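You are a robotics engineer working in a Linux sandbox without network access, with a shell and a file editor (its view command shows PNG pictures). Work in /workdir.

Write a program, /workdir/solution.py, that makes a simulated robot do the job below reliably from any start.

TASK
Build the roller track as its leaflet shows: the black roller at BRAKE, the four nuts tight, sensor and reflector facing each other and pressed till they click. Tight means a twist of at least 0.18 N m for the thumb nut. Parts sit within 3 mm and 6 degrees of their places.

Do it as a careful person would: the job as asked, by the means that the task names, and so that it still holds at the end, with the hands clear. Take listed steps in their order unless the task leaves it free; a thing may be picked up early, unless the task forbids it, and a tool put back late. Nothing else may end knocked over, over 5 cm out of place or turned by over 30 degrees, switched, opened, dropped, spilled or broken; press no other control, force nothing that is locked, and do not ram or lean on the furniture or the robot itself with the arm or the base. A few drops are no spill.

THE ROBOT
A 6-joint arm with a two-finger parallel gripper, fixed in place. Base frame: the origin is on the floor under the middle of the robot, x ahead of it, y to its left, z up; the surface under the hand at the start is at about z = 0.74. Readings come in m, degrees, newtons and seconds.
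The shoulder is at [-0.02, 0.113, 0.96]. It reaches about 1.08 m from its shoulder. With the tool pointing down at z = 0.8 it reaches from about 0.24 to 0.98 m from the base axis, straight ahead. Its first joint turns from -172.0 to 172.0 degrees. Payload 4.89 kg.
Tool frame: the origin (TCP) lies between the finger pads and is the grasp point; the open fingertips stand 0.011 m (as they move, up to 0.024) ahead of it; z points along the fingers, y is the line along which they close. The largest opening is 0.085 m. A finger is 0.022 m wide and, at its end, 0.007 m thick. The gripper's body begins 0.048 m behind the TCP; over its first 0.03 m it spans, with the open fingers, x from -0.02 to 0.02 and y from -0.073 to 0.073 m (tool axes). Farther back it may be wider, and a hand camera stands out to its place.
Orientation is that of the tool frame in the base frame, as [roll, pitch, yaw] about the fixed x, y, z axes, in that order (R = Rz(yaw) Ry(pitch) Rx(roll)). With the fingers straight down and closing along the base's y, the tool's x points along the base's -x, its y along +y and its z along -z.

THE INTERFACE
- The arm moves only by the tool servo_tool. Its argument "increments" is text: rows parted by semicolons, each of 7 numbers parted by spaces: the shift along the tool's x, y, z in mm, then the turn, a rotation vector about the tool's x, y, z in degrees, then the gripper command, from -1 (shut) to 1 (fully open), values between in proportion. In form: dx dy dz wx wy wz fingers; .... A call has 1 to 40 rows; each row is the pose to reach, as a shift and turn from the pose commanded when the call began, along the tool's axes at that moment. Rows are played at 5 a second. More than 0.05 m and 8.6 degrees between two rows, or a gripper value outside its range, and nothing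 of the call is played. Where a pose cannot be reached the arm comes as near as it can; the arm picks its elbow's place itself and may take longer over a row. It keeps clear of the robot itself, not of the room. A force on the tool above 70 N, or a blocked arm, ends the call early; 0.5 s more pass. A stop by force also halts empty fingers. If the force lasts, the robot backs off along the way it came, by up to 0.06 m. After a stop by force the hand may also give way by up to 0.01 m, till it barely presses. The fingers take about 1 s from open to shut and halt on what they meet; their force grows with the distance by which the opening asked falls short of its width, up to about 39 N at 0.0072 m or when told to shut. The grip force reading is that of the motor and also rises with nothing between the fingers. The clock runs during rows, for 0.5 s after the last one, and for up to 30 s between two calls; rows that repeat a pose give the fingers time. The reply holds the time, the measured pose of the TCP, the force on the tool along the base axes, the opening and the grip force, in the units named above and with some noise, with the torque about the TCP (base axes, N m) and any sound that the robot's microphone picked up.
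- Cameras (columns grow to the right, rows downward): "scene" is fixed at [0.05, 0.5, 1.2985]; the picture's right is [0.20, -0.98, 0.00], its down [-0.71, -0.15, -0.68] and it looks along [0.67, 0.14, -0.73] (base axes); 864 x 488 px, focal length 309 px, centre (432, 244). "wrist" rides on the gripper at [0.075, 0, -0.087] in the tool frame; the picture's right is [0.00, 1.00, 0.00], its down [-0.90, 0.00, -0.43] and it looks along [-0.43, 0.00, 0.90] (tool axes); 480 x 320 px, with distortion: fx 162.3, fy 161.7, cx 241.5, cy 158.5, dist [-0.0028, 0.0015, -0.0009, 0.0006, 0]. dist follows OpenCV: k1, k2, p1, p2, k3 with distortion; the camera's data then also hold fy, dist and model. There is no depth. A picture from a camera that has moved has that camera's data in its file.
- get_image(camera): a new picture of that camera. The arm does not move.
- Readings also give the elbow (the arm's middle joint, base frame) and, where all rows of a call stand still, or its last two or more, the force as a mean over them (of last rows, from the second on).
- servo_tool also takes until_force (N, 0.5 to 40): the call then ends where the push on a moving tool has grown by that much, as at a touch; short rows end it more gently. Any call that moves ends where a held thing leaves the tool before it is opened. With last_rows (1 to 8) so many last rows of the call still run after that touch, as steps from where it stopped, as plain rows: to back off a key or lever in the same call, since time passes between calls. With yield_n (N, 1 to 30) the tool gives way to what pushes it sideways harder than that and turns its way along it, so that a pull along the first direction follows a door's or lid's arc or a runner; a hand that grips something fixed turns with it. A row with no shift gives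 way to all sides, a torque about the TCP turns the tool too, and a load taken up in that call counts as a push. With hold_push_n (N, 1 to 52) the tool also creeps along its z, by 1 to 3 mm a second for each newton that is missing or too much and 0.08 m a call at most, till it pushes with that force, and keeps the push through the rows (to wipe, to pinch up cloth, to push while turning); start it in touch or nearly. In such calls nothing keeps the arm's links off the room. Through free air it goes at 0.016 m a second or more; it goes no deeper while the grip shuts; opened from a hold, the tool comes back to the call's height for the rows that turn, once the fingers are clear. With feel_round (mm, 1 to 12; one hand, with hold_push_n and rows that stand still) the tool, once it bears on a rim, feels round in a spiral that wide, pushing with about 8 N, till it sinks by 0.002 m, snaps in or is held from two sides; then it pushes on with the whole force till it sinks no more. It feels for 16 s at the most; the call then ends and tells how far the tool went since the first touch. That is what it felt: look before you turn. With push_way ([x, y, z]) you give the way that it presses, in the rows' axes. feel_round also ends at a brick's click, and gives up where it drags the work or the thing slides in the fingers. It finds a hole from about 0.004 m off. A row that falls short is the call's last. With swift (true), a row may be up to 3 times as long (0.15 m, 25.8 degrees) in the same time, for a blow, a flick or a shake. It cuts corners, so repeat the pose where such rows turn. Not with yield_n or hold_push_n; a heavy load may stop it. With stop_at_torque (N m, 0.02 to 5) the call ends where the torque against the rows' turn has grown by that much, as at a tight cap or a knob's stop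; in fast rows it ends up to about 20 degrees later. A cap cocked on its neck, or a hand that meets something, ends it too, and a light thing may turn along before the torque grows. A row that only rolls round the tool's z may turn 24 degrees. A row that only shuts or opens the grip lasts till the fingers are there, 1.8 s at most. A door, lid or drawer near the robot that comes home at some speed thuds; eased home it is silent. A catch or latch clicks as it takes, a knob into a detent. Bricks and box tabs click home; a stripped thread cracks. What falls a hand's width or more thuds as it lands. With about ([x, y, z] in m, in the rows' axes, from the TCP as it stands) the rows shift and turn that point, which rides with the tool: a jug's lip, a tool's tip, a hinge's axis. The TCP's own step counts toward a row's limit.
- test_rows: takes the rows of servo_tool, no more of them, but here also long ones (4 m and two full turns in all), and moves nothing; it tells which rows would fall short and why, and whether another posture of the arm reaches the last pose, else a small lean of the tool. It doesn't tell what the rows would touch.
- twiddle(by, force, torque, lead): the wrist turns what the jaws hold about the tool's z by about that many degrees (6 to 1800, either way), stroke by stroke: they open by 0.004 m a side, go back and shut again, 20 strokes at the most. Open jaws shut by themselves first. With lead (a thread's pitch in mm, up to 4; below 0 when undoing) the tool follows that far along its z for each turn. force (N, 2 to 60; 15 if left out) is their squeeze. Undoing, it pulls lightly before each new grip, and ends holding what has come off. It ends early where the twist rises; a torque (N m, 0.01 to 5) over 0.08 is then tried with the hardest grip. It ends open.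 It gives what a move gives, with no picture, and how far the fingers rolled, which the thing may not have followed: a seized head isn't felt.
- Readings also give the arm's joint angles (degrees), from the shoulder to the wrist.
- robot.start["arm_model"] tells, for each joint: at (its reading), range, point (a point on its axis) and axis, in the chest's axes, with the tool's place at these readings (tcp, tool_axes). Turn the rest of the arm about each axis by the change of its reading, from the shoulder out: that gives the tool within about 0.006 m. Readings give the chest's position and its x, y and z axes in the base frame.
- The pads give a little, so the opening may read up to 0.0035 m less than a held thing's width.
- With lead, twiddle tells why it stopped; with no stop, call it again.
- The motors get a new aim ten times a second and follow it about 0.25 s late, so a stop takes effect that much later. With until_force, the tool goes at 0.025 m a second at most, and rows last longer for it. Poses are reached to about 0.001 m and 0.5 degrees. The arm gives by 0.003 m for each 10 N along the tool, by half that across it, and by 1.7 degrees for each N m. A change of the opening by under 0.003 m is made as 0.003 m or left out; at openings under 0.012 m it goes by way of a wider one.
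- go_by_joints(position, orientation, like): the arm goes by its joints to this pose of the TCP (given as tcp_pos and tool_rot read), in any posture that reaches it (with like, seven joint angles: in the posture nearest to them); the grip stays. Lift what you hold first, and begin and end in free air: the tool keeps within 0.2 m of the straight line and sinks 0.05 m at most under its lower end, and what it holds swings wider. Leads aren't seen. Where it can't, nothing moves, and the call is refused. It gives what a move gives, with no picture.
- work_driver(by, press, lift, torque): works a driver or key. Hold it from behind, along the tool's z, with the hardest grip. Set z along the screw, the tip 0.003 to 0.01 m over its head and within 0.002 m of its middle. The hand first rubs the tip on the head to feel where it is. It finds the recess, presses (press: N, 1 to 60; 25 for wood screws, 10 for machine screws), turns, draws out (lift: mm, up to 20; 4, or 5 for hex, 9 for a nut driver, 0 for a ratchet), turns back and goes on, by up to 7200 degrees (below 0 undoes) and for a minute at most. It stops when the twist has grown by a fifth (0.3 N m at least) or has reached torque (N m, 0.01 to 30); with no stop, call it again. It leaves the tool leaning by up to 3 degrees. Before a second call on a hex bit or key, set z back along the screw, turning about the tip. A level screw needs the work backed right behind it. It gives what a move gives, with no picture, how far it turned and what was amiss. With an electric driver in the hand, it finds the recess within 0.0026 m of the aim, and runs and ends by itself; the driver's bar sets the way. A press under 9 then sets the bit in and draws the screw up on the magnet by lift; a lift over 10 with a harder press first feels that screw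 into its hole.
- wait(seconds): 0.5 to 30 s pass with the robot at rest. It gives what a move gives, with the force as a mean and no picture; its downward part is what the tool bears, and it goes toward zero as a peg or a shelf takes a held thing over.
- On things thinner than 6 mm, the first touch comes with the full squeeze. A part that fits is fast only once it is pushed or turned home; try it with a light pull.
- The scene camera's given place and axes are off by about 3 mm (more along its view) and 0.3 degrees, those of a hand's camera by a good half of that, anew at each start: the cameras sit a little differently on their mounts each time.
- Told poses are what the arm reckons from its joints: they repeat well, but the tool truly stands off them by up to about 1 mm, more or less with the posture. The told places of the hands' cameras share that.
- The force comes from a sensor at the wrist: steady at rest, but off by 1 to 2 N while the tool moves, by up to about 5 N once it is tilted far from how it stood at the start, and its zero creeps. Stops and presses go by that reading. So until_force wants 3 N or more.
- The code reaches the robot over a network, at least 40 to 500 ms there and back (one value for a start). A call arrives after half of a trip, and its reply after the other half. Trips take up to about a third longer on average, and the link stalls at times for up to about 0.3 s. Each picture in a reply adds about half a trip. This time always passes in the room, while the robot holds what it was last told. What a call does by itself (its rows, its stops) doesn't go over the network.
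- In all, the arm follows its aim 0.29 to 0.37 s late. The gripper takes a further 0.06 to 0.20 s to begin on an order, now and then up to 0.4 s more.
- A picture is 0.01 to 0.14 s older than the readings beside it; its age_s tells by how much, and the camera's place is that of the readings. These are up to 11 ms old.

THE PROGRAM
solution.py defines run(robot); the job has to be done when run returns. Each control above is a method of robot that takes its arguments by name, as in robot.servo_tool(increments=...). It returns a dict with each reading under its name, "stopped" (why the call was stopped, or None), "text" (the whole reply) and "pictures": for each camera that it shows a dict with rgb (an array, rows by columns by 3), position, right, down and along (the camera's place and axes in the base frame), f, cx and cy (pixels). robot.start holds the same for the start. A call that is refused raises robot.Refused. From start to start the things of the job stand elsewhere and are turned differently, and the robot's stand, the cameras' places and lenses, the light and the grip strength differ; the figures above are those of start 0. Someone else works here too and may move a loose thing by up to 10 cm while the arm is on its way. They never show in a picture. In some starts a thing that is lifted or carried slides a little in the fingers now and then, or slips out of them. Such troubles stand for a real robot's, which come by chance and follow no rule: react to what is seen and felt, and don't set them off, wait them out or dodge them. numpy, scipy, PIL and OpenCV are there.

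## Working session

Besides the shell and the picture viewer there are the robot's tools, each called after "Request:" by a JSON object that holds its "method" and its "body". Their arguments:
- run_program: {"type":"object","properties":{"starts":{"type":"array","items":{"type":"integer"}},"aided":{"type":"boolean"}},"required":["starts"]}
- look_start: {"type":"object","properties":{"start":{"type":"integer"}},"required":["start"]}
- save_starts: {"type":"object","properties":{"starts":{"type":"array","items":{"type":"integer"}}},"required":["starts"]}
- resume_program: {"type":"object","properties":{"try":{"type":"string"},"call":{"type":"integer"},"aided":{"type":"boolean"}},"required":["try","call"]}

Start 0 reads:
clock: 0.0
tcp_pos: [0.4304, 0.4265, 1.0703]
tool_rot: [-180.0, 0.0, 180.0]
force: [0.0, 0.0, 0.0]
ft_torque: [0.0, 0.0, 0.0]
grip_width: 0.0851
grasp_force: 0.1
joint angles: [35.3, 8.5, 0.0, 91.4, 99.9, 90.0, 35.4]
elbow: [0.1072, 0.0419, 1.3801]
chest position: [-0.0002, 0.0002, 0.96]
chest axes: [[1.0, 0.0, 0.0], [0.0, 1.0, 0.0], [0.0, 0.0, 1.0]]
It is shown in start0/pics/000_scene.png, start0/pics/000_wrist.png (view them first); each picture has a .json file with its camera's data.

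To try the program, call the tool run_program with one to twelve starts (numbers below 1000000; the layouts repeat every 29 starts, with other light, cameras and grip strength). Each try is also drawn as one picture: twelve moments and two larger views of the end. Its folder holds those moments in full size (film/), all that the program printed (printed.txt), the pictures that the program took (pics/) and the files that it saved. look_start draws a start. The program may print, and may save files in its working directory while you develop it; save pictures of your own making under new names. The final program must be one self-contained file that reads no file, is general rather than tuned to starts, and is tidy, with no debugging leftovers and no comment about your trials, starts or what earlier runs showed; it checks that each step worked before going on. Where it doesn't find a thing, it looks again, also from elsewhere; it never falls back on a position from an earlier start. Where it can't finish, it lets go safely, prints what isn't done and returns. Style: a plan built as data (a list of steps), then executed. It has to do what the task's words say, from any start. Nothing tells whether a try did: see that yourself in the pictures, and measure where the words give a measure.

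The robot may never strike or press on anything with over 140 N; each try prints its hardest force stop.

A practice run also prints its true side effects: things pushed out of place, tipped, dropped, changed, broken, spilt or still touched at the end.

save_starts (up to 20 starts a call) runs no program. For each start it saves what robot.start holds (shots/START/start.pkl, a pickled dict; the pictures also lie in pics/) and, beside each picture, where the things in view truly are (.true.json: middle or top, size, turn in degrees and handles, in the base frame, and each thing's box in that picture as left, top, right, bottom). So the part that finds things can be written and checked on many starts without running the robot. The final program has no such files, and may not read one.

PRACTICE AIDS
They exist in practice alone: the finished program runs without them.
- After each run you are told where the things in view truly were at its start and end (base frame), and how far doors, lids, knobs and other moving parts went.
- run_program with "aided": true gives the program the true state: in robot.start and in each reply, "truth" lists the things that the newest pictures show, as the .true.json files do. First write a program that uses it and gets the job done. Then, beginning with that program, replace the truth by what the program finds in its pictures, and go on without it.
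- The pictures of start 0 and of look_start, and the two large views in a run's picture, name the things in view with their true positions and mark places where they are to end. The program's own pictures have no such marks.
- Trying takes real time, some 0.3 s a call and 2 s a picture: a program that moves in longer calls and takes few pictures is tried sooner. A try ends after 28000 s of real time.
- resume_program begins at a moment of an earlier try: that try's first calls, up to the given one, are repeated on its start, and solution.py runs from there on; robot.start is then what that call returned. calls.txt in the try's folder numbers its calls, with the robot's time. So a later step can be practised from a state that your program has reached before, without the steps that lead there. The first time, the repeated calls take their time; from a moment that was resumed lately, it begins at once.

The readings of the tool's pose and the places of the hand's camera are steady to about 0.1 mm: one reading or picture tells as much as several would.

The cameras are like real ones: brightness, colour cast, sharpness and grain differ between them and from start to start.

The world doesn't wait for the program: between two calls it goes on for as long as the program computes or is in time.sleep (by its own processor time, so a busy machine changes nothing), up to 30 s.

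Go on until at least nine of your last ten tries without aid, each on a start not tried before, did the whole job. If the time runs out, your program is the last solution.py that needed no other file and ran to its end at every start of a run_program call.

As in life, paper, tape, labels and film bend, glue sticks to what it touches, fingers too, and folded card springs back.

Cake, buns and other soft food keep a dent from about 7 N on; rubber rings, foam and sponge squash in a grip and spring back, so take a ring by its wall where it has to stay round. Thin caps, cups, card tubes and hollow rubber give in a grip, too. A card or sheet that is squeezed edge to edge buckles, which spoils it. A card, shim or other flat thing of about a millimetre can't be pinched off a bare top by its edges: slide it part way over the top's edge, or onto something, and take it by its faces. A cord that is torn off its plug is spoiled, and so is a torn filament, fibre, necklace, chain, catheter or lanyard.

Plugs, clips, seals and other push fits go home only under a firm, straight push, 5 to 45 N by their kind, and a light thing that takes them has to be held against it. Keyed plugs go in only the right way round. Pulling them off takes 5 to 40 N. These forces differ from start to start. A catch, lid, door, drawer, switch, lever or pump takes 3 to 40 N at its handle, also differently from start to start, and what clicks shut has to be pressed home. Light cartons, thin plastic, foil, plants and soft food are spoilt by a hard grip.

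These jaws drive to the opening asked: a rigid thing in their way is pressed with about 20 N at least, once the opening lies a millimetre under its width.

```bash
cd /workdir; ls -laR . | head -50; cat start0/pics/*.json
```

```text
.:
total 16
drwxr-xr-x  4 agent agent 4096 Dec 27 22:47 .
drwxr-xr-x 22 root  root  4096 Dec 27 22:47 ..
drwxr-xr-x  2 agent agent 4096 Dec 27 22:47 pics
drwxr-xr-x  3 agent agent 4096 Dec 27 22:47 start0

./pics:
total 8
drwxr-xr-x 2 agent agent 4096 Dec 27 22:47 .
drwxr-xr-x 4 agent agent 4096 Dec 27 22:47 ..

./start0:
total 12
drwxr-xr-x 3 agent agent 4096 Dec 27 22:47 .
drwxr-xr-x 4 agent agent 4096 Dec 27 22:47 ..
drwxr-xr-x 2 agent agent 4096 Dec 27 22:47 pics

./start0/pics:
total 936
drwxr-xr-x 2 agent agent   4096 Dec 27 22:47 .
drwxr-xr-x 3 agent agent   4096 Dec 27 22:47 ..
-rw-r--r-- 1 agent agent    193 Jan  1  1970 000_scene.json
-rw-r--r-- 1 agent agent 702127 Jan  1  1970 000_scene.png
-rw-r--r-- 1 agent agent    272 Jan  1  1970 000_wrist.json
-rw-r--r-- 1 agent agent 235727 Jan  1  1970 000_wrist.png
{"position": [0.05, 0.5, 1.2985], "right": [0.2034, -0.9791, 0.0], "down": [-0.7141, -0.1483, -0.6841], "along": [0.6698, 0.1391, -0.7294], "f": 309.1, "cx": 432.0, "cy": 244.0, "age_s": 0.035}{"position": [0.3556, 0.4261, 1.1575], "right": [0.0, 1.0, -0.0012], "down": [0.9024, 0.0004, 0.4308], "along": [0.4308, -0.0011, -0.9024], "f": 162.3, "cx": 241.5, "cy": 158.5, "fy": 161.7, "dist": [-0.0028, 0.0015, -0.0009, 0.0006, 0], "model": "radial", "age_s": 0.031}
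```

View /workdir/start0/pics/000_scene.png

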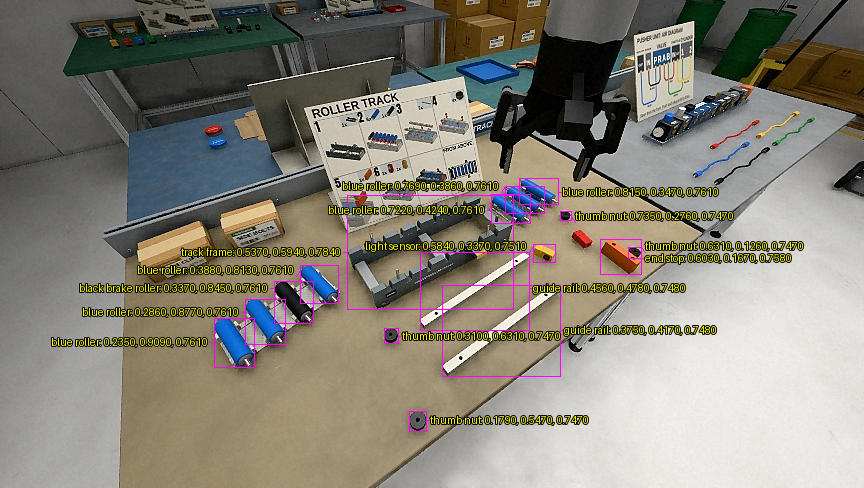

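View /workdir/start0/pics/000_wrist.png

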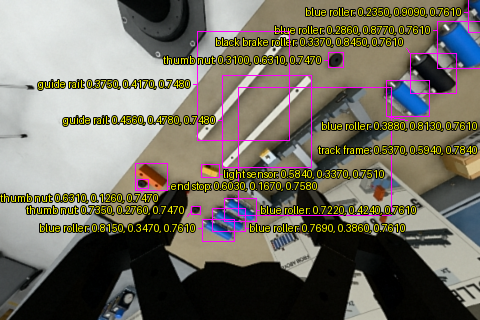

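Request:
{"method": "save_starts", "body": {"starts": [0,1,2,3,4,5,6,7,8,9,10,11,12,13,14,15,16,17,18,19]}}

```text
shots/0: start.pkl, pics/000_scene.true.json, pics/000_wrist.true.json
shots/1: start.pkl, pics/000_scene.true.json, pics/000_wrist.true.json
shots/2: start.pkl, pics/000_scene.true.json, pics/000_wrist.true.json
shots/3: start.pkl, pics/000_scene.true.json, pics/000_wrist.true.json
shots/4: start.pkl, pics/000_scene.true.json, pics/000_wrist.true.json
shots/5: start.pkl, pics/000_scene.true.json, pics/000_wrist.true.json
shots/6: start.pkl, pics/000_scene.true.json, pics/000_wrist.true.json
shots/7: start.pkl, pics/000_scene.true.json, pics/000_wrist.true.json
shots/8: start.pkl, pics/000_scene.true.json, pics/000_wrist.true.json
shots/9: start.pkl, pics/000_scene.true.json, pics/000_wrist.true.json
shots/10: start.pkl, pics/000_scene.true.json, pics/000_wrist.true.json
shots/11: start.pkl, pics/000_scene.true.json, pics/000_wrist.true.json
shots/12: start.pkl, pics/000_scene.true.json, pics/000_wrist.true.json
shots/13: start.pkl, pics/000_scene.true.json, pics/000_wrist.true.json
shots/14: start.pkl, pics/000_scene.true.json, pics/000_wrist.true.json
shots/15: start.pkl, pics/000_scene.true.json, pics/000_wrist.true.json
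shots/16: start.pkl, pics/000_scene.true.json, pics/000_wrist.true.json
shots/17: start.pkl, pics/000_scene.true.json, pics/000_wrist.true.json
shots/18: start.pkl, pics/000_scene.true.json, pics/000_wrist.true.json
shots/19: start.pkl, pics/000_scene.true.json, pics/000_wrist.true.json
```

Request:
{"method": "look_start", "body": {"start": 1}}

```text
clock: 0.0
tcp_pos: [0.3552, 0.5191, 1.0963]
tool_rot: [180.0, 0.0, 179.9]
force: [0.0, 0.0, 0.0]
ft_torque: [0.0, 0.0, 0.0]
grip_width: 0.0851
grasp_force: 0.0
joint angles: [47.4, 12.5, 0.0, 82.8, 95.3, 90.0, 47.5]
elbow: [0.1169, 0.0718, 1.375]
chest position: [-0.0001, -0.0002, 0.9601]
chest axes: [[1.0, 0.0, 0.0], [0.0, 1.0, 0.0], [0.0, 0.0, 1.0]]
pictures: runs/002_start1/pics/000_scene.png, runs/002_start1/pics/000_wrist.png
```

```bash
cd /workdir; ls shots/0 shots/0/pics; cat shots/0/pics/000_scene.true.json; echo; python3 -c "
import pickle
d=pickle.load(open('shots/0/start.pkl','rb'))
for k,v in d.items():
    if k!='pictures': print(k, v)
for c,p in d['pictures'].items():
    print(c,{k:(v.shape if k=='rgb' else v) for k,v in p.items()})
"; nproc; free -g; python3 --version; pip list 2>/dev/null
```

```text
shots/0:
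pics
start.pkl

shots/0/pics:
000_scene.json
000_scene.png
000_scene.true.json
000_wrist.json
000_wrist.png
000_wrist.true.json
{"time_s": 0.0, "things": [{"name": "track frame", "centre": [0.537, 0.594, 0.784], "size": [0.36, 0.2, 0.088], "yaw": -45.0, "tilt": 0, "foot_top_z": [0.74, 0.828], "box": [347, 195, 513, 309]}, {"name": "black brake roller", "centre": [0.337, 0.845, 0.761], "size": [0.03, 0.03, 0.132], "yaw": -32.0, "tilt": 90, "foot_top_z": [0.743, 0.778], "box": [274, 281, 313, 323]}, {"name": "blue roller", "centre": [0.235, 0.909, 0.761], "size": [0.03, 0.03, 0.132], "yaw": -32.0, "tilt": 90, "foot_top_z": [0.743, 0.778], "box": [214, 318, 254, 367]}, {"name": "blue roller", "centre": [0.286, 0.877, 0.761], "size": [0.03, 0.03, 0.132], "yaw": -32.0, "tilt": 90, "foot_top_z": [0.743, 0.778], "box": [245, 299, 285, 344]}, {"name": "blue roller", "centre": [0.388, 0.813, 0.761], "size": [0.03, 0.03, 0.132], "yaw": -32.0, "tilt": 90, "foot_top_z": [0.743, 0.778], "box": [300, 265, 338, 303]}, {"name": "blue roller", "centre": [0.722, 0.424, 0.761], "size": [0.03, 0.03, 0.132], "yaw": -40.0, "tilt": 90, "foot_top_z": [0.743, 0.778], "box": [491, 194, 530, 223]}, {"name": "blue roller", "centre": [0.769, 0.386, 0.761], "size": [0.03, 0.03, 0.132], "yaw": -40.0, "tilt": 90, "foot_top_z": [0.743, 0.778], "box": [505, 186, 544, 213]}, {"name": "blue roller", "centre": [0.815, 0.347, 0.761], "size": [0.03, 0.03, 0.132], "yaw": -40.0, "tilt": 90, "foot_top_z": [0.743, 0.778], "box": [519, 178, 558, 204]}, {"name": "guide rail", "centre": [0.375, 0.417, 0.748], "size": [0.3, 0.016, 0.016], "yaw": -43.0, "tilt": 0, "foot_top_z": [0.74, 0.756], "box": [442, 285, 560, 376]}, {"name": "guide rail", "centre": [0.456, 0.478, 0.748], "size": [0.3, 0.016, 0.016], "yaw": -42.0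, "tilt": 0, "foot_top_z": [0.74, 0.756], "box": [420, 252, 529, 330]}, {"name": "end stop", "centre": [0.603, 0.167, 0.758], "size": [0.018, 0.08, 0.036], "yaw": -47.0, "tilt": 0, "foot_top_z": [0.74, 0.776], "box": [600, 239, 641, 274]}, {"name": "thumb nut", "centre": [0.179, 0.547, 0.747], "size": [0.026, 0.026, 0.015], "yaw": -147.0, "tilt": 0, "foot_top_z": [0.74, 0.755], "box": [409, 411, 426, 431]}, {"name": "thumb nut", "centre": [0.631, 0.126, 0.747], "size": [0.026, 0.026, 0.015], "yaw": 108.0, "tilt": 0, "foot_top_z": [0.74, 0.755], "box": [628, 247, 641, 258]}, {"name": "thumb nut", "centre": [0.31, 0.631, 0.747], "size": [0.026, 0.026, 0.015], "yaw": -115.0, "tilt": 0, "foot_top_z": [0.74, 0.755], "box": [384, 328, 398, 343]}, {"name": "thumb nut", "centre": [0.735, 0.276, 0.747], "size": [0.026, 0.026, 0.015], "yaw": 18.0, "tilt": 0, "foot_top_z": [0.74, 0.755], "box": [560, 211, 571, 220]}, {"name": "light sensor", "centre": [0.584, 0.337, 0.751], "size": [0.022, 0.022, 0.044], "yaw": -131.0, "tilt": 90, "foot_top_z": [0.74, 0.762], "box": [533, 244, 555, 262]}]}
stopped None
text clock: 0.0
tcp_pos: [0.4304, 0.4265, 1.0703]
tool_rot: [-180.0, 0.0, 180.0]
force: [0.0, 0.0, 0.0]
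ft_torque: [0.0, 0.0, 0.0]
grip_width: 0.0851
grasp_force: 0.1
joint angles: [35.3, 8.5, 0.0, 91.4, 99.9, 90.0, 35.4]
elbow: [0.1072, 0.0419, 1.3801]
chest position: [-0.0002, 0.0002, 0.96]
chest axes: [[1.0, 0.0, 0.0], [0.0, 1.0, 0.0], [0.0, 0.0, 1.0]]
clock 0.0
tcp_pos [0.4304, 0.4265, 1.0703]
tool_rot [-180.0, 0.0, 180.0]
force [0.0, 0.0, 0.0]
ft_torque [0.0, 0.0, 0.0]
grip_width 0.0851
grasp_force 0.1
joint angles [35.3, 8.5, 0.0, 91.4, 99.9, 90.0, 35.4]
elbow [0.1072, 0.0419, 1.3801]
chest position [-0.0002, 0.0002, 0.96]
chest axes [[1.0, 0.0, 0.0], [0.0, 1.0, 0.0], [0.0, 0.0, 1.0]]
arm_model {'at': [35.33, 8.52, 0.0, 91.45, 99.93, 90.02, 35.36], 'range': [[-170.0, 170.0], [-95.0, 112.0], [0.0, 0.0], [2.0, 164.0], [-66.0, 273.0], [-170.0, 170.0], [-175.0, 175.0]], 'point': [[0.06, 0.0, 0.0], [-0.0198, 0.1126, 0.0], [-0.0198, 0.1126, 0.0], [0.1073, 0.0421, 0.4203], [0.4223, 0.2654, 0.3524], [0.3489, 0.369, 0.3524], [0.4304, 0.4267, 0.2524]], 'axis': [[0.0, 0.0, 1.0], [-0.5782, 0.8159, 0.0], [0.0, 0.0, 0.0], [-0.5782, 0.8159, 0.0], [0.5782, -0.8159, 0.0], [-0.8159, -0.5782, 0.0007], [-0.0003, -0.0007, -1.0]], 'slides': [False, False, False, False, False, False, False], 'tcp': [0.4304, 0.4266, 0.1103], 'tool_axes': [[-1.0, 0.0006, 0.0003], [0.0006, 1.0, -0.0007], [-0.0003, -0.0007, -1.0]]}
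scene {'position': array([0.05  , 0.5   , 1.2985]), 'right': array([ 0.2034, -0.9791,  0.    ]), 'down': array([-0.7141, -0.1483, -0.6841]), 'along': array([ 0.6698,  0.1391, -0.7294]), 'f': 309.1, 'cx': 432.0, 'cy': 244.0, 'age_s': 0.035, 'rgb': (488, 864, 3)}
wrist {'position': array([0.3556, 0.4261, 1.1575]), 'right': array([ 0.    ,  1.    , -0.0012]), 'down': array([9.024e-01, 4.000e-04, 4.308e-01]), 'along': array([ 0.4308, -0.0011, -0.9024]), 'f': 162.3, 'cx': 241.5, 'cy': 158.5, 'fy': 161.7, 'dist': array([-0.0028,  0.0015, -0.0009,  0.0006,  0.    ]), 'model': 'radial', 'age_s': 0.031, 'rgb': (320, 480, 3)}
2
               total        used        free      shared  buff/cache   available
Mem:               3           0           3           0           0           3
Swap:              0           0           0
Python 3.13.15
```

View /workdir/runs/002_start1/pics/000_scene.png

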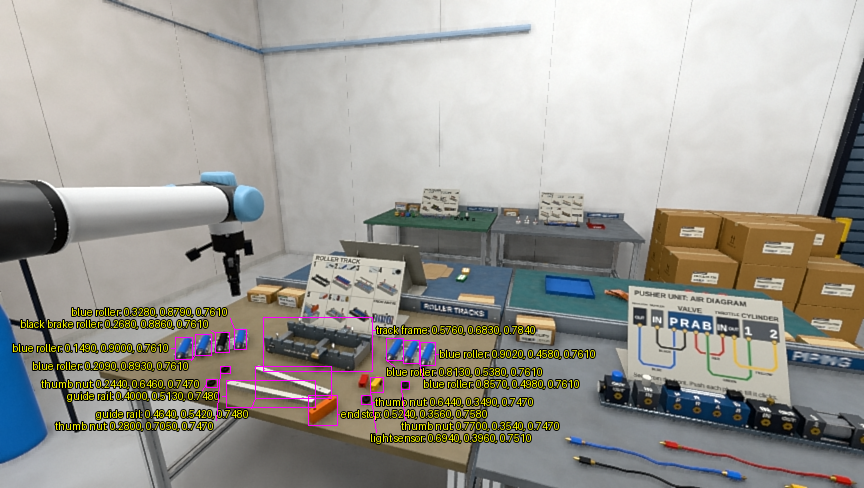

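Request:
{"method": "save_starts", "body": {"starts": [20,21,22,23,24,25,26,27,28,29,30,31]}}

```text
shots/20: start.pkl, pics/000_scene.true.json, pics/000_wrist.true.json
shots/21: start.pkl, pics/000_scene.true.json, pics/000_wrist.true.json
shots/22: start.pkl, pics/000_scene.true.json, pics/000_wrist.true.json
shots/23: start.pkl, pics/000_scene.true.json, pics/000_wrist.true.json
shots/24: start.pkl, pics/000_scene.true.json, pics/000_wrist.true.json
shots/25: start.pkl, pics/000_scene.true.json, pics/000_wrist.true.json
shots/26: start.pkl, pics/000_scene.true.json, pics/000_wrist.true.json
shots/27: start.pkl, pics/000_scene.true.json, pics/000_wrist.true.json
shots/28: start.pkl, pics/000_scene.true.json, pics/000_wrist.true.json
shots/29: start.pkl, pics/000_scene.true.json, pics/000_wrist.true.json
shots/30: start.pkl, pics/000_scene.true.json, pics/000_wrist.true.json
shots/31: start.pkl, pics/000_scene.true.json, pics/000_wrist.true.json
```

```bash
cd /workdir; mkdir -p dev; cat > dev/mont.py <<'E'
import pickle,numpy as np,cv2,json
from PIL import Image
for cam,cols in (('scene',3),('wrist',4)):
  for part,rng in enumerate((range(0,12),range(12,24),range(24,32))):
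    ims=[]
    for s in rng:
        d=pickle.load(open(f'shots/{s}/start.pkl','rb'))
        im=d['pictures'][cam]['rgb'].copy()
        if cam=='scene': im=cv2.resize(im,(648,366),interpolation=cv2.INTER_AREA)
        else: im=cv2.resize(im,(480,320))
        cv2.putText(im,str(s),(5,25),0,1,(255,0,0),2)
        ims.append(im)
    while len(ims)%cols: ims.append(ims[0]*0)
    Image.fromarray(np.vstack([np.hstack(ims[i:i+cols]) for i in range(0,len(ims),cols)])).save(f'dev/m_{cam}{part}.png')
for s in range(32):
    d=pickle.load(open(f'shots/{s}/start.pkl','rb'))
    p=d['pictures']
    print(s,d['tcp_pos'],d['joint angles'],'|',p['scene']['position'],p['scene']['f'],p['scene']['rgb'].shape,'|',p['wrist']['f'],p['wrist']['rgb'].shape,np.round(p['wrist']['position']-d['tcp_pos'],4),np.round(p['wrist']['along'],2), p['wrist'].get('dist'))
E
python3 dev/mont.py
```

```text
0 [0.4304, 0.4265, 1.0703] [35.3, 8.5, 0.0, 91.4, 99.9, 90.0, 35.4] | [0.05   0.5    1.2985] 309.1 (488, 864, 3) | 162.3 (320, 480, 3) [-0.0748 -0.0004  0.0872] [ 0.43 -0.   -0.9 ] [-0.0028  0.0015 -0.0009  0.0006  0.    ]
1 [0.3552, 0.5191, 1.0963] [47.4, 12.5, 0.0, 82.8, 95.3, 90.0, 47.5] | [ 0.4    -0.5     1.4585] 352.4 (488, 864, 3) | 162.3 (320, 480, 3) [-0.0746 -0.0002  0.0873] [ 0.43 -0.   -0.9 ] [-0.0028  0.0015 -0.0009  0.0006  0.    ]
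2 [0.5155, 0.2533, 1.0711] [14.2, 2.4, 0.0, 98.1, 100.5, 90.0, 14.2] | [0.4    0.5    1.2994] 261.7 (488, 864, 3) | 162.3 (320, 480, 3) [-0.0752  0.0009  0.0871] [ 0.43  0.   -0.9 ] [-0.0028  0.0015 -0.0009  0.0006  0.    ]
3 [0.1361, 0.5902, 1.0338] [69.6, 13.6, 0.0, 90.8, 104.4, 90.0, 69.6] | [0.22   0.65   1.4594] 322.2 (488, 864, 3) | 162.3 (320, 480, 3) [-0.0756  0.0006  0.0871] [ 0.43  0.   -0.9 ] [-0.0028  0.0015 -0.0009  0.0006  0.    ]
4 [0.5534, -0.0907, 1.0817] [-26.0, -0.6, 0.0, 99.5, 99.1, 89.9, -26.0] | [0.22   0.65   1.4585] 274.3 (488, 864, 3) | 162.3 (320, 480, 3) [-0.076  -0.0006  0.087 ] [ 0.43  0.   -0.9 ] [-0.0028  0.0015 -0.0009  0.0006  0.    ]
5 [0.4379, 0.2431, 1.0867] [15.4, -8.1, 0.0, 105.8, 97.8, 90.1, 15.4] | [0.2201 0.6497 1.4576] 261.7 (488, 864, 3) | 162.3 (320, 480, 3) [-0.0746  0.0003  0.0868] [ 0.43 -0.   -0.9 ] [-0.0028  0.0015 -0.0009  0.0006  0.    ]
6 [0.6334, -0.0879, 1.0843] [-22.1, 10.3, 0.0, 87.2, 97.5, 90.0, -22.1] | [0.22   0.65   1.4585] 267.9 (488, 864, 3) | 162.3 (320, 480, 3) [-0.0751  0.0006  0.0872] [ 0.43  0.   -0.9 ] [-0.0028  0.0015 -0.0009  0.0006  0.    ]
7 [0.5584, 0.0485, 1.0474] [-10.0, 0.3, 0.0, 103.8, 104.1, 89.9, -10.1] | [0.05   0.65   1.2985] 261.7 (488, 864, 3) | 162.3 (320, 480, 3) [-0.0746  0.      0.0868] [ 0.43  0.   -0.9 ] [-0.0028  0.0015 -0.0009  0.0006  0.    ]
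8 [0.2916, 0.3651, 1.0063] [39.6, -7.8, 0.0, 117.6, 109.9, 90.0, 39.5] | [0.4    0.65   1.4584] 362.9 (488, 864, 3) | 162.3 (320, 480, 3) [-0.0763 -0.0001  0.0869] [ 0.43  0.   -0.9 ] [-0.0028  0.0015 -0.0009  0.0006  0.    ]
9 [0.3966, 0.2858, 1.0579] [22.6, -8.5, 0.0, 110.3, 101.7, 89.9, 22.7] | [0.22   0.65   1.4584] 292.6 (488, 864, 3) | 162.3 (320, 480, 3) [-0.0755  0.0006  0.0872] [ 0.43 -0.   -0.9 ] [-0.0028  0.0015 -0.0009  0.0006  0.    ]
10 [0.1697, 0.5911, 1.103] [66.6, 12.9, 0.0, 81.3, 94.2, 90.0, 66.6] | [ 0.4    -0.65    1.4584] 352.1 (488, 864, 3) | 162.3 (320, 480, 3) [-0.0743  0.0001  0.0872] [ 0.43  0.   -0.9 ] [-0.0028  0.0015 -0.0009  0.0006  0.    ]
11 [0.4133, 0.3439, 1.0881] [28.4, -1.9, 0.0, 100.0, 98.2, 89.9, 28.6] | [0.4    0.65   1.4584] 305.5 (488, 864, 3) | 162.3 (320, 480, 3) [-0.076  -0.0003  0.0869] [ 0.43 -0.   -0.9 ] [-0.0028  0.0015 -0.0009  0.0006  0.    ]
12 [0.5685, 0.0017, 1.0743] [-15.1, 0.6, 0.0, 99.5, 100.1, 90.0, -15.1] | [0.05   0.5    1.4585] 403.7 (488, 864, 3) | 162.3 (320, 480, 3) [-0.0759  0.      0.0872] [ 0.43  0.   -0.9 ] [-0.0028  0.0015 -0.0009  0.0006  0.    ]
13 [0.1012, 0.494, 1.0514] [69.5, -0.5, 0.0, 104.0, 103.5, 90.0, 69.5] | [0.4    0.65   1.4584] 296.2 (488, 864, 3) | 162.3 (320, 480, 3) [-0.0741  0.0002  0.087 ] [ 0.43 -0.   -0.9 ] [-0.0028  0.0015 -0.0009  0.0006  0.    ]
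14 [0.5705, 0.2497, 1.044] [12.4, 9.6, 0.0, 94.1, 103.8, 90.0, 12.4] | [0.05   0.5    1.4585] 364.2 (488, 864, 3) | 162.3 (320, 480, 3) [-0.0758 -0.0006  0.0869] [ 0.43 -0.   -0.9 ] [-0.0028  0.0015 -0.0009  0.0006  0.    ]
15 [0.0834, 0.5899, 1.0707] [74.6, 11.9, 0.0, 87.4, 99.4, 90.0, 74.5] | [0.4    0.65   1.4585] 317.4 (488, 864, 3) | 162.3 (320, 480, 3) [-0.0754 -0.0005  0.0872] [ 0.43  0.   -0.9 ] [-0.0028  0.0015 -0.0009  0.0006  0.    ]
16 [0.2084, 0.5152, 1.0531] [59.5, 5.0, 0.0, 98.0, 103.0, 90.0, 59.5] | [ 0.4    -0.5     1.4594] 282.4 (488, 864, 3) | 162.3 (320, 480, 3) [-0.0759  0.0005  0.0873] [ 0.43  0.   -0.9 ] [-0.0028  0.0015 -0.0009  0.0006  0.    ]
17 [0.5138, 0.2183, 1.0968] [10.3, -0.6, 0.0, 97.3, 96.8, 90.0, 10.2] | [ 0.22   -0.65    1.2984] 351.9 (488, 864, 3) | 162.3 (320, 480, 3) [-0.0747 -0.0001  0.0872] [ 0.43 -0.   -0.9 ] [-0.0028  0.0015 -0.0009  0.0006  0.    ]
18 [0.4204, 0.4121, 1.0608] [34.7, 6.4, 0.0, 95.3, 101.6, 90.0, 34.7] | [ 0.05   -0.65    1.4584] 261.7 (488, 864, 3) | 162.3 (320, 480, 3) [-0.0745 -0.0002  0.087 ] [ 0.43  0.   -0.9 ] [-0.0028  0.0015 -0.0009  0.0006  0.    ]
19 [0.3965, 0.2244, 1.0157] [14.4, -12.6, 0.0, 120.0, 107.4, 90.0, 14.4] | [0.05   0.65   1.4584] 284.8 (488, 864, 3) | 162.3 (320, 480, 3) [-0.0754 -0.0009  0.087 ] [ 0.43  0.   -0.9 ] [-0.0028  0.0015 -0.0009  0.0006  0.    ]
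20 [0.2765, 0.4512, 1.0072] [48.8, 1.9, 0.0, 108.3, 110.2, 90.0, 48.8] | [ 0.05   -0.5     1.2984] 380.0 (488, 864, 3) | 162.3 (320, 480, 3) [-0.0751 -0.0008  0.0868] [ 0.43 -0.   -0.9 ] [-0.0028  0.0015 -0.0009  0.0006  0.    ]
21 [0.4813, 0.2428, 1.0644] [14.0, -2.2, 0.0, 103.7, 101.4, 90.1, 13.9] | [0.4    0.5    1.4585] 291.1 (488, 864, 3) | 162.3 (320, 480, 3) [-0.0745 -0.0007  0.0871] [ 0.43 -0.   -0.9 ] [-0.0028  0.0015 -0.0009  0.0006  0.    ]
22 [0.3041, 0.4309, 1.0168] [44.8, 0.8, 0.0, 108.0, 108.7, 90.0, 44.7] | [0.22   0.65   1.2985] 303.1 (488, 864, 3) | 162.3 (320, 480, 3) [-0.0744 -0.0009  0.087 ] [ 0.43  0.   -0.9 ] [-0.0028  0.0015 -0.0009  0.0006  0.    ]
23 [0.5246, 0.1983, 1.0779] [7.7, 0.0, 0.0, 99.5, 99.6, 90.0, 7.7] | [0.4    0.5    1.4585] 261.7 (488, 864, 3) | 162.3 (320, 480, 3) [-0.0748  0.0004  0.087 ] [ 0.43 -0.   -0.9 ] [-0.0028  0.0015 -0.0009  0.0006  0.    ]
24 [0.1783, 0.4455, 1.0613] [58.2, -5.8, 0.0, 107.5, 101.7, 90.0, 58.2] | [0.22   0.65   1.4584] 305.3 (488, 864, 3) | 162.3 (320, 480, 3) [-0.0745 -0.0004  0.0871] [ 0.43  0.   -0.9 ] [-0.0028  0.0015 -0.0009  0.0006  0.    ]
25 [0.559, 0.0355, 1.0254] [-11.5, 1.1, 0.0, 106.3, 107.4, 90.0, -11.4] | [0.22   0.65   1.4585] 261.7 (488, 864, 3) | 162.3 (320, 480, 3) [-0.0739 -0.0002  0.0869] [ 0.43  0.   -0.9 ] [-0.0028  0.0015 -0.0009  0.0006  0.    ]
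26 [0.5108, 0.3717, 1.104] [26.3, 10.5, 0.0, 84.1, 94.7, 90.0, 26.2] | [0.05   0.65   1.2985] 290.7 (488, 864, 3) | 162.3 (320, 480, 3) [-0.0762  0.      0.0872] [ 0.43  0.   -0.9 ] [-0.0028  0.0015 -0.0009  0.0006  0.    ]
27 [0.0779, 0.4536, 1.0364] [70.6, -5.9, 0.0, 111.4, 105.4, 90.0, 70.6] | [ 0.22   -0.5     1.4584] 274.8 (488, 864, 3) | 162.3 (320, 480, 3) [-0.0747 -0.0006  0.0871] [ 0.43 -0.   -0.9 ] [-0.0028  0.0015 -0.0009  0.0006  0.    ]
28 [0.6056, -0.0262, 1.0663] [-17.0, 6.0, 0.0, 94.9, 101.0, 89.9, -16.9] | [ 0.4    -0.65    1.4584] 298.7 (488, 864, 3) | 162.3 (320, 480, 3) [-0.0757 -0.0003  0.0872] [ 0.43  0.   -0.9 ] [-0.0028  0.0015 -0.0009  0.0006  0.    ]
29 [0.5593, 0.0319, 1.1086] [-11.9, -1.1, 0.0, 96.2, 95.0, 90.0, -11.9] | [0.05   0.5    1.4585] 313.1 (488, 864, 3) | 162.3 (320, 480, 3) [-0.0746 -0.0007  0.0871] [ 0.43  0.   -0.9 ] [-0.0028  0.0015 -0.0009  0.0006  0.    ]
30 [0.4714, 0.4218, 1.01] [32.6, 13.7, 0.0, 94.3, 108.0, 90.0, 32.5] | [ 0.4    -0.65    1.2985] 316.2 (488, 864, 3) | 162.3 (320, 480, 3) [-0.0751 -0.0009  0.0871] [ 0.43  0.   -0.9 ] [-0.0028  0.0015 -0.0009  0.0006  0.    ]
31 [0.5078, 0.2693, 1.1028] [16.2, 2.0, 0.0, 93.9, 96.0, 90.0, 16.2] | [0.22   0.65   1.4595] 285.4 (488, 864, 3) | 162.3 (320, 480, 3) [-0.0746 -0.0007  0.0869] [ 0.43 -0.   -0.9 ] [-0.0028  0.0015 -0.0009  0.0006  0.    ]
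```

View /workdir/dev/m_scene0.png

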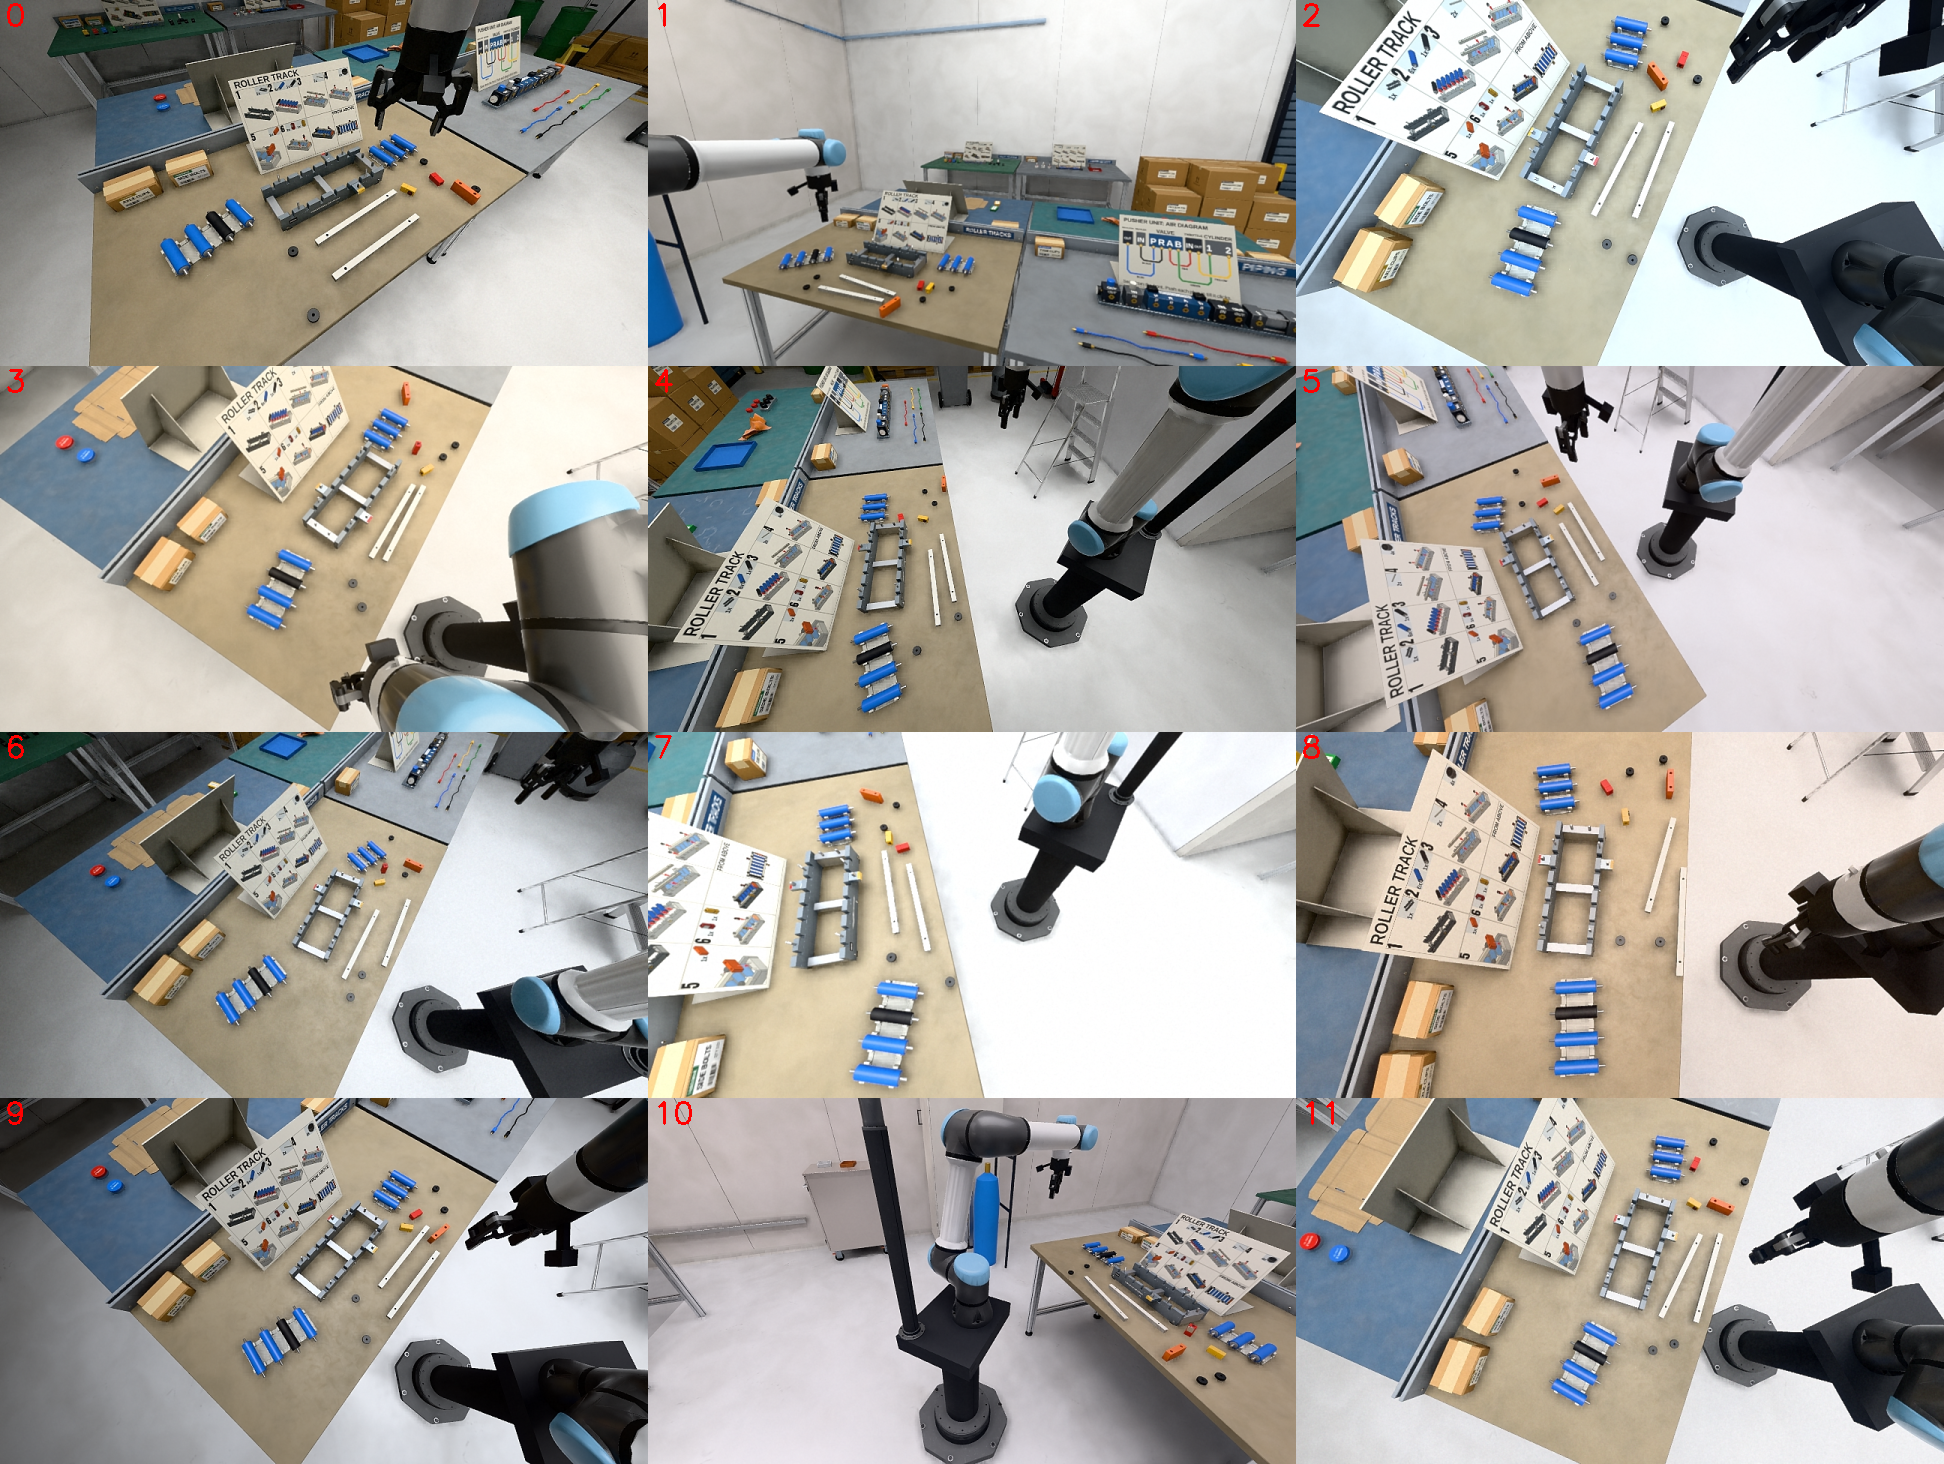

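View /workdir/dev/m_wrist0.png

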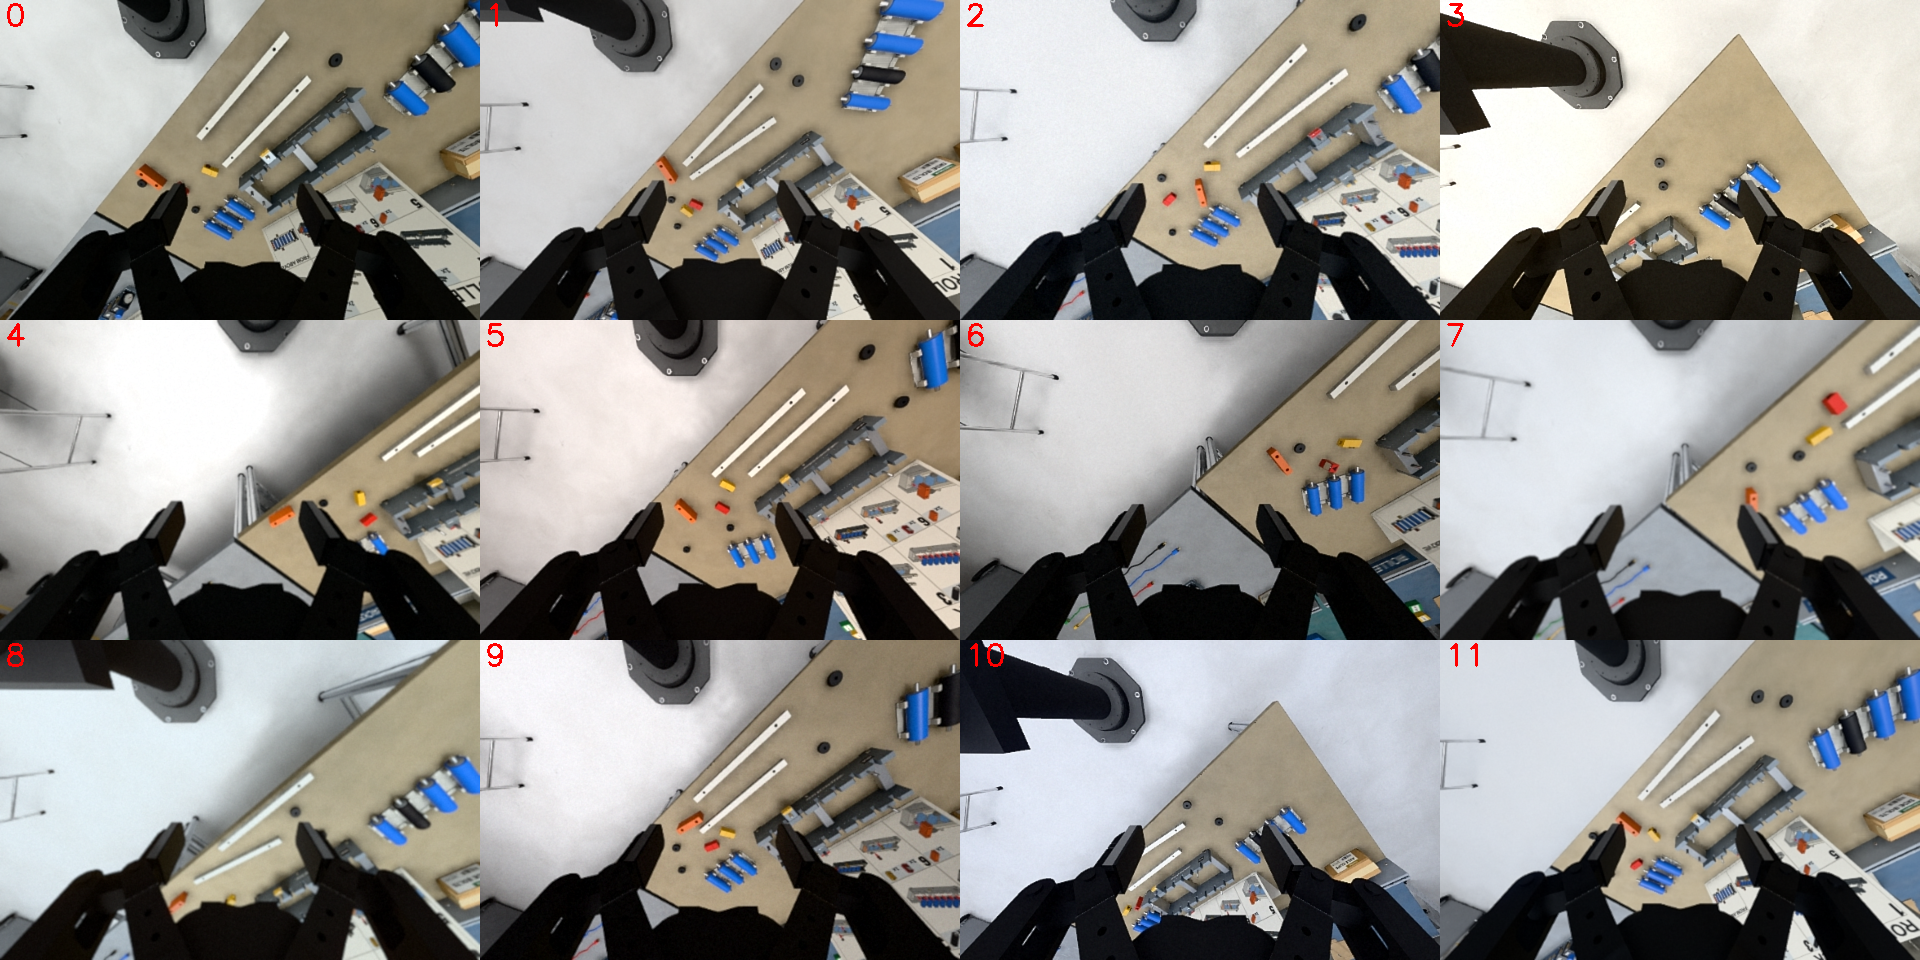

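```bash
cd /workdir; python3 -c "
from PIL import Image
im=Image.open('shots/0/pics/000_scene.png'); print(im.size)
im.crop((290,60,650,390)).resize((1440,1320),Image.LANCZOS).save('dev/c.png')
"
```

```text
(864, 488)
```

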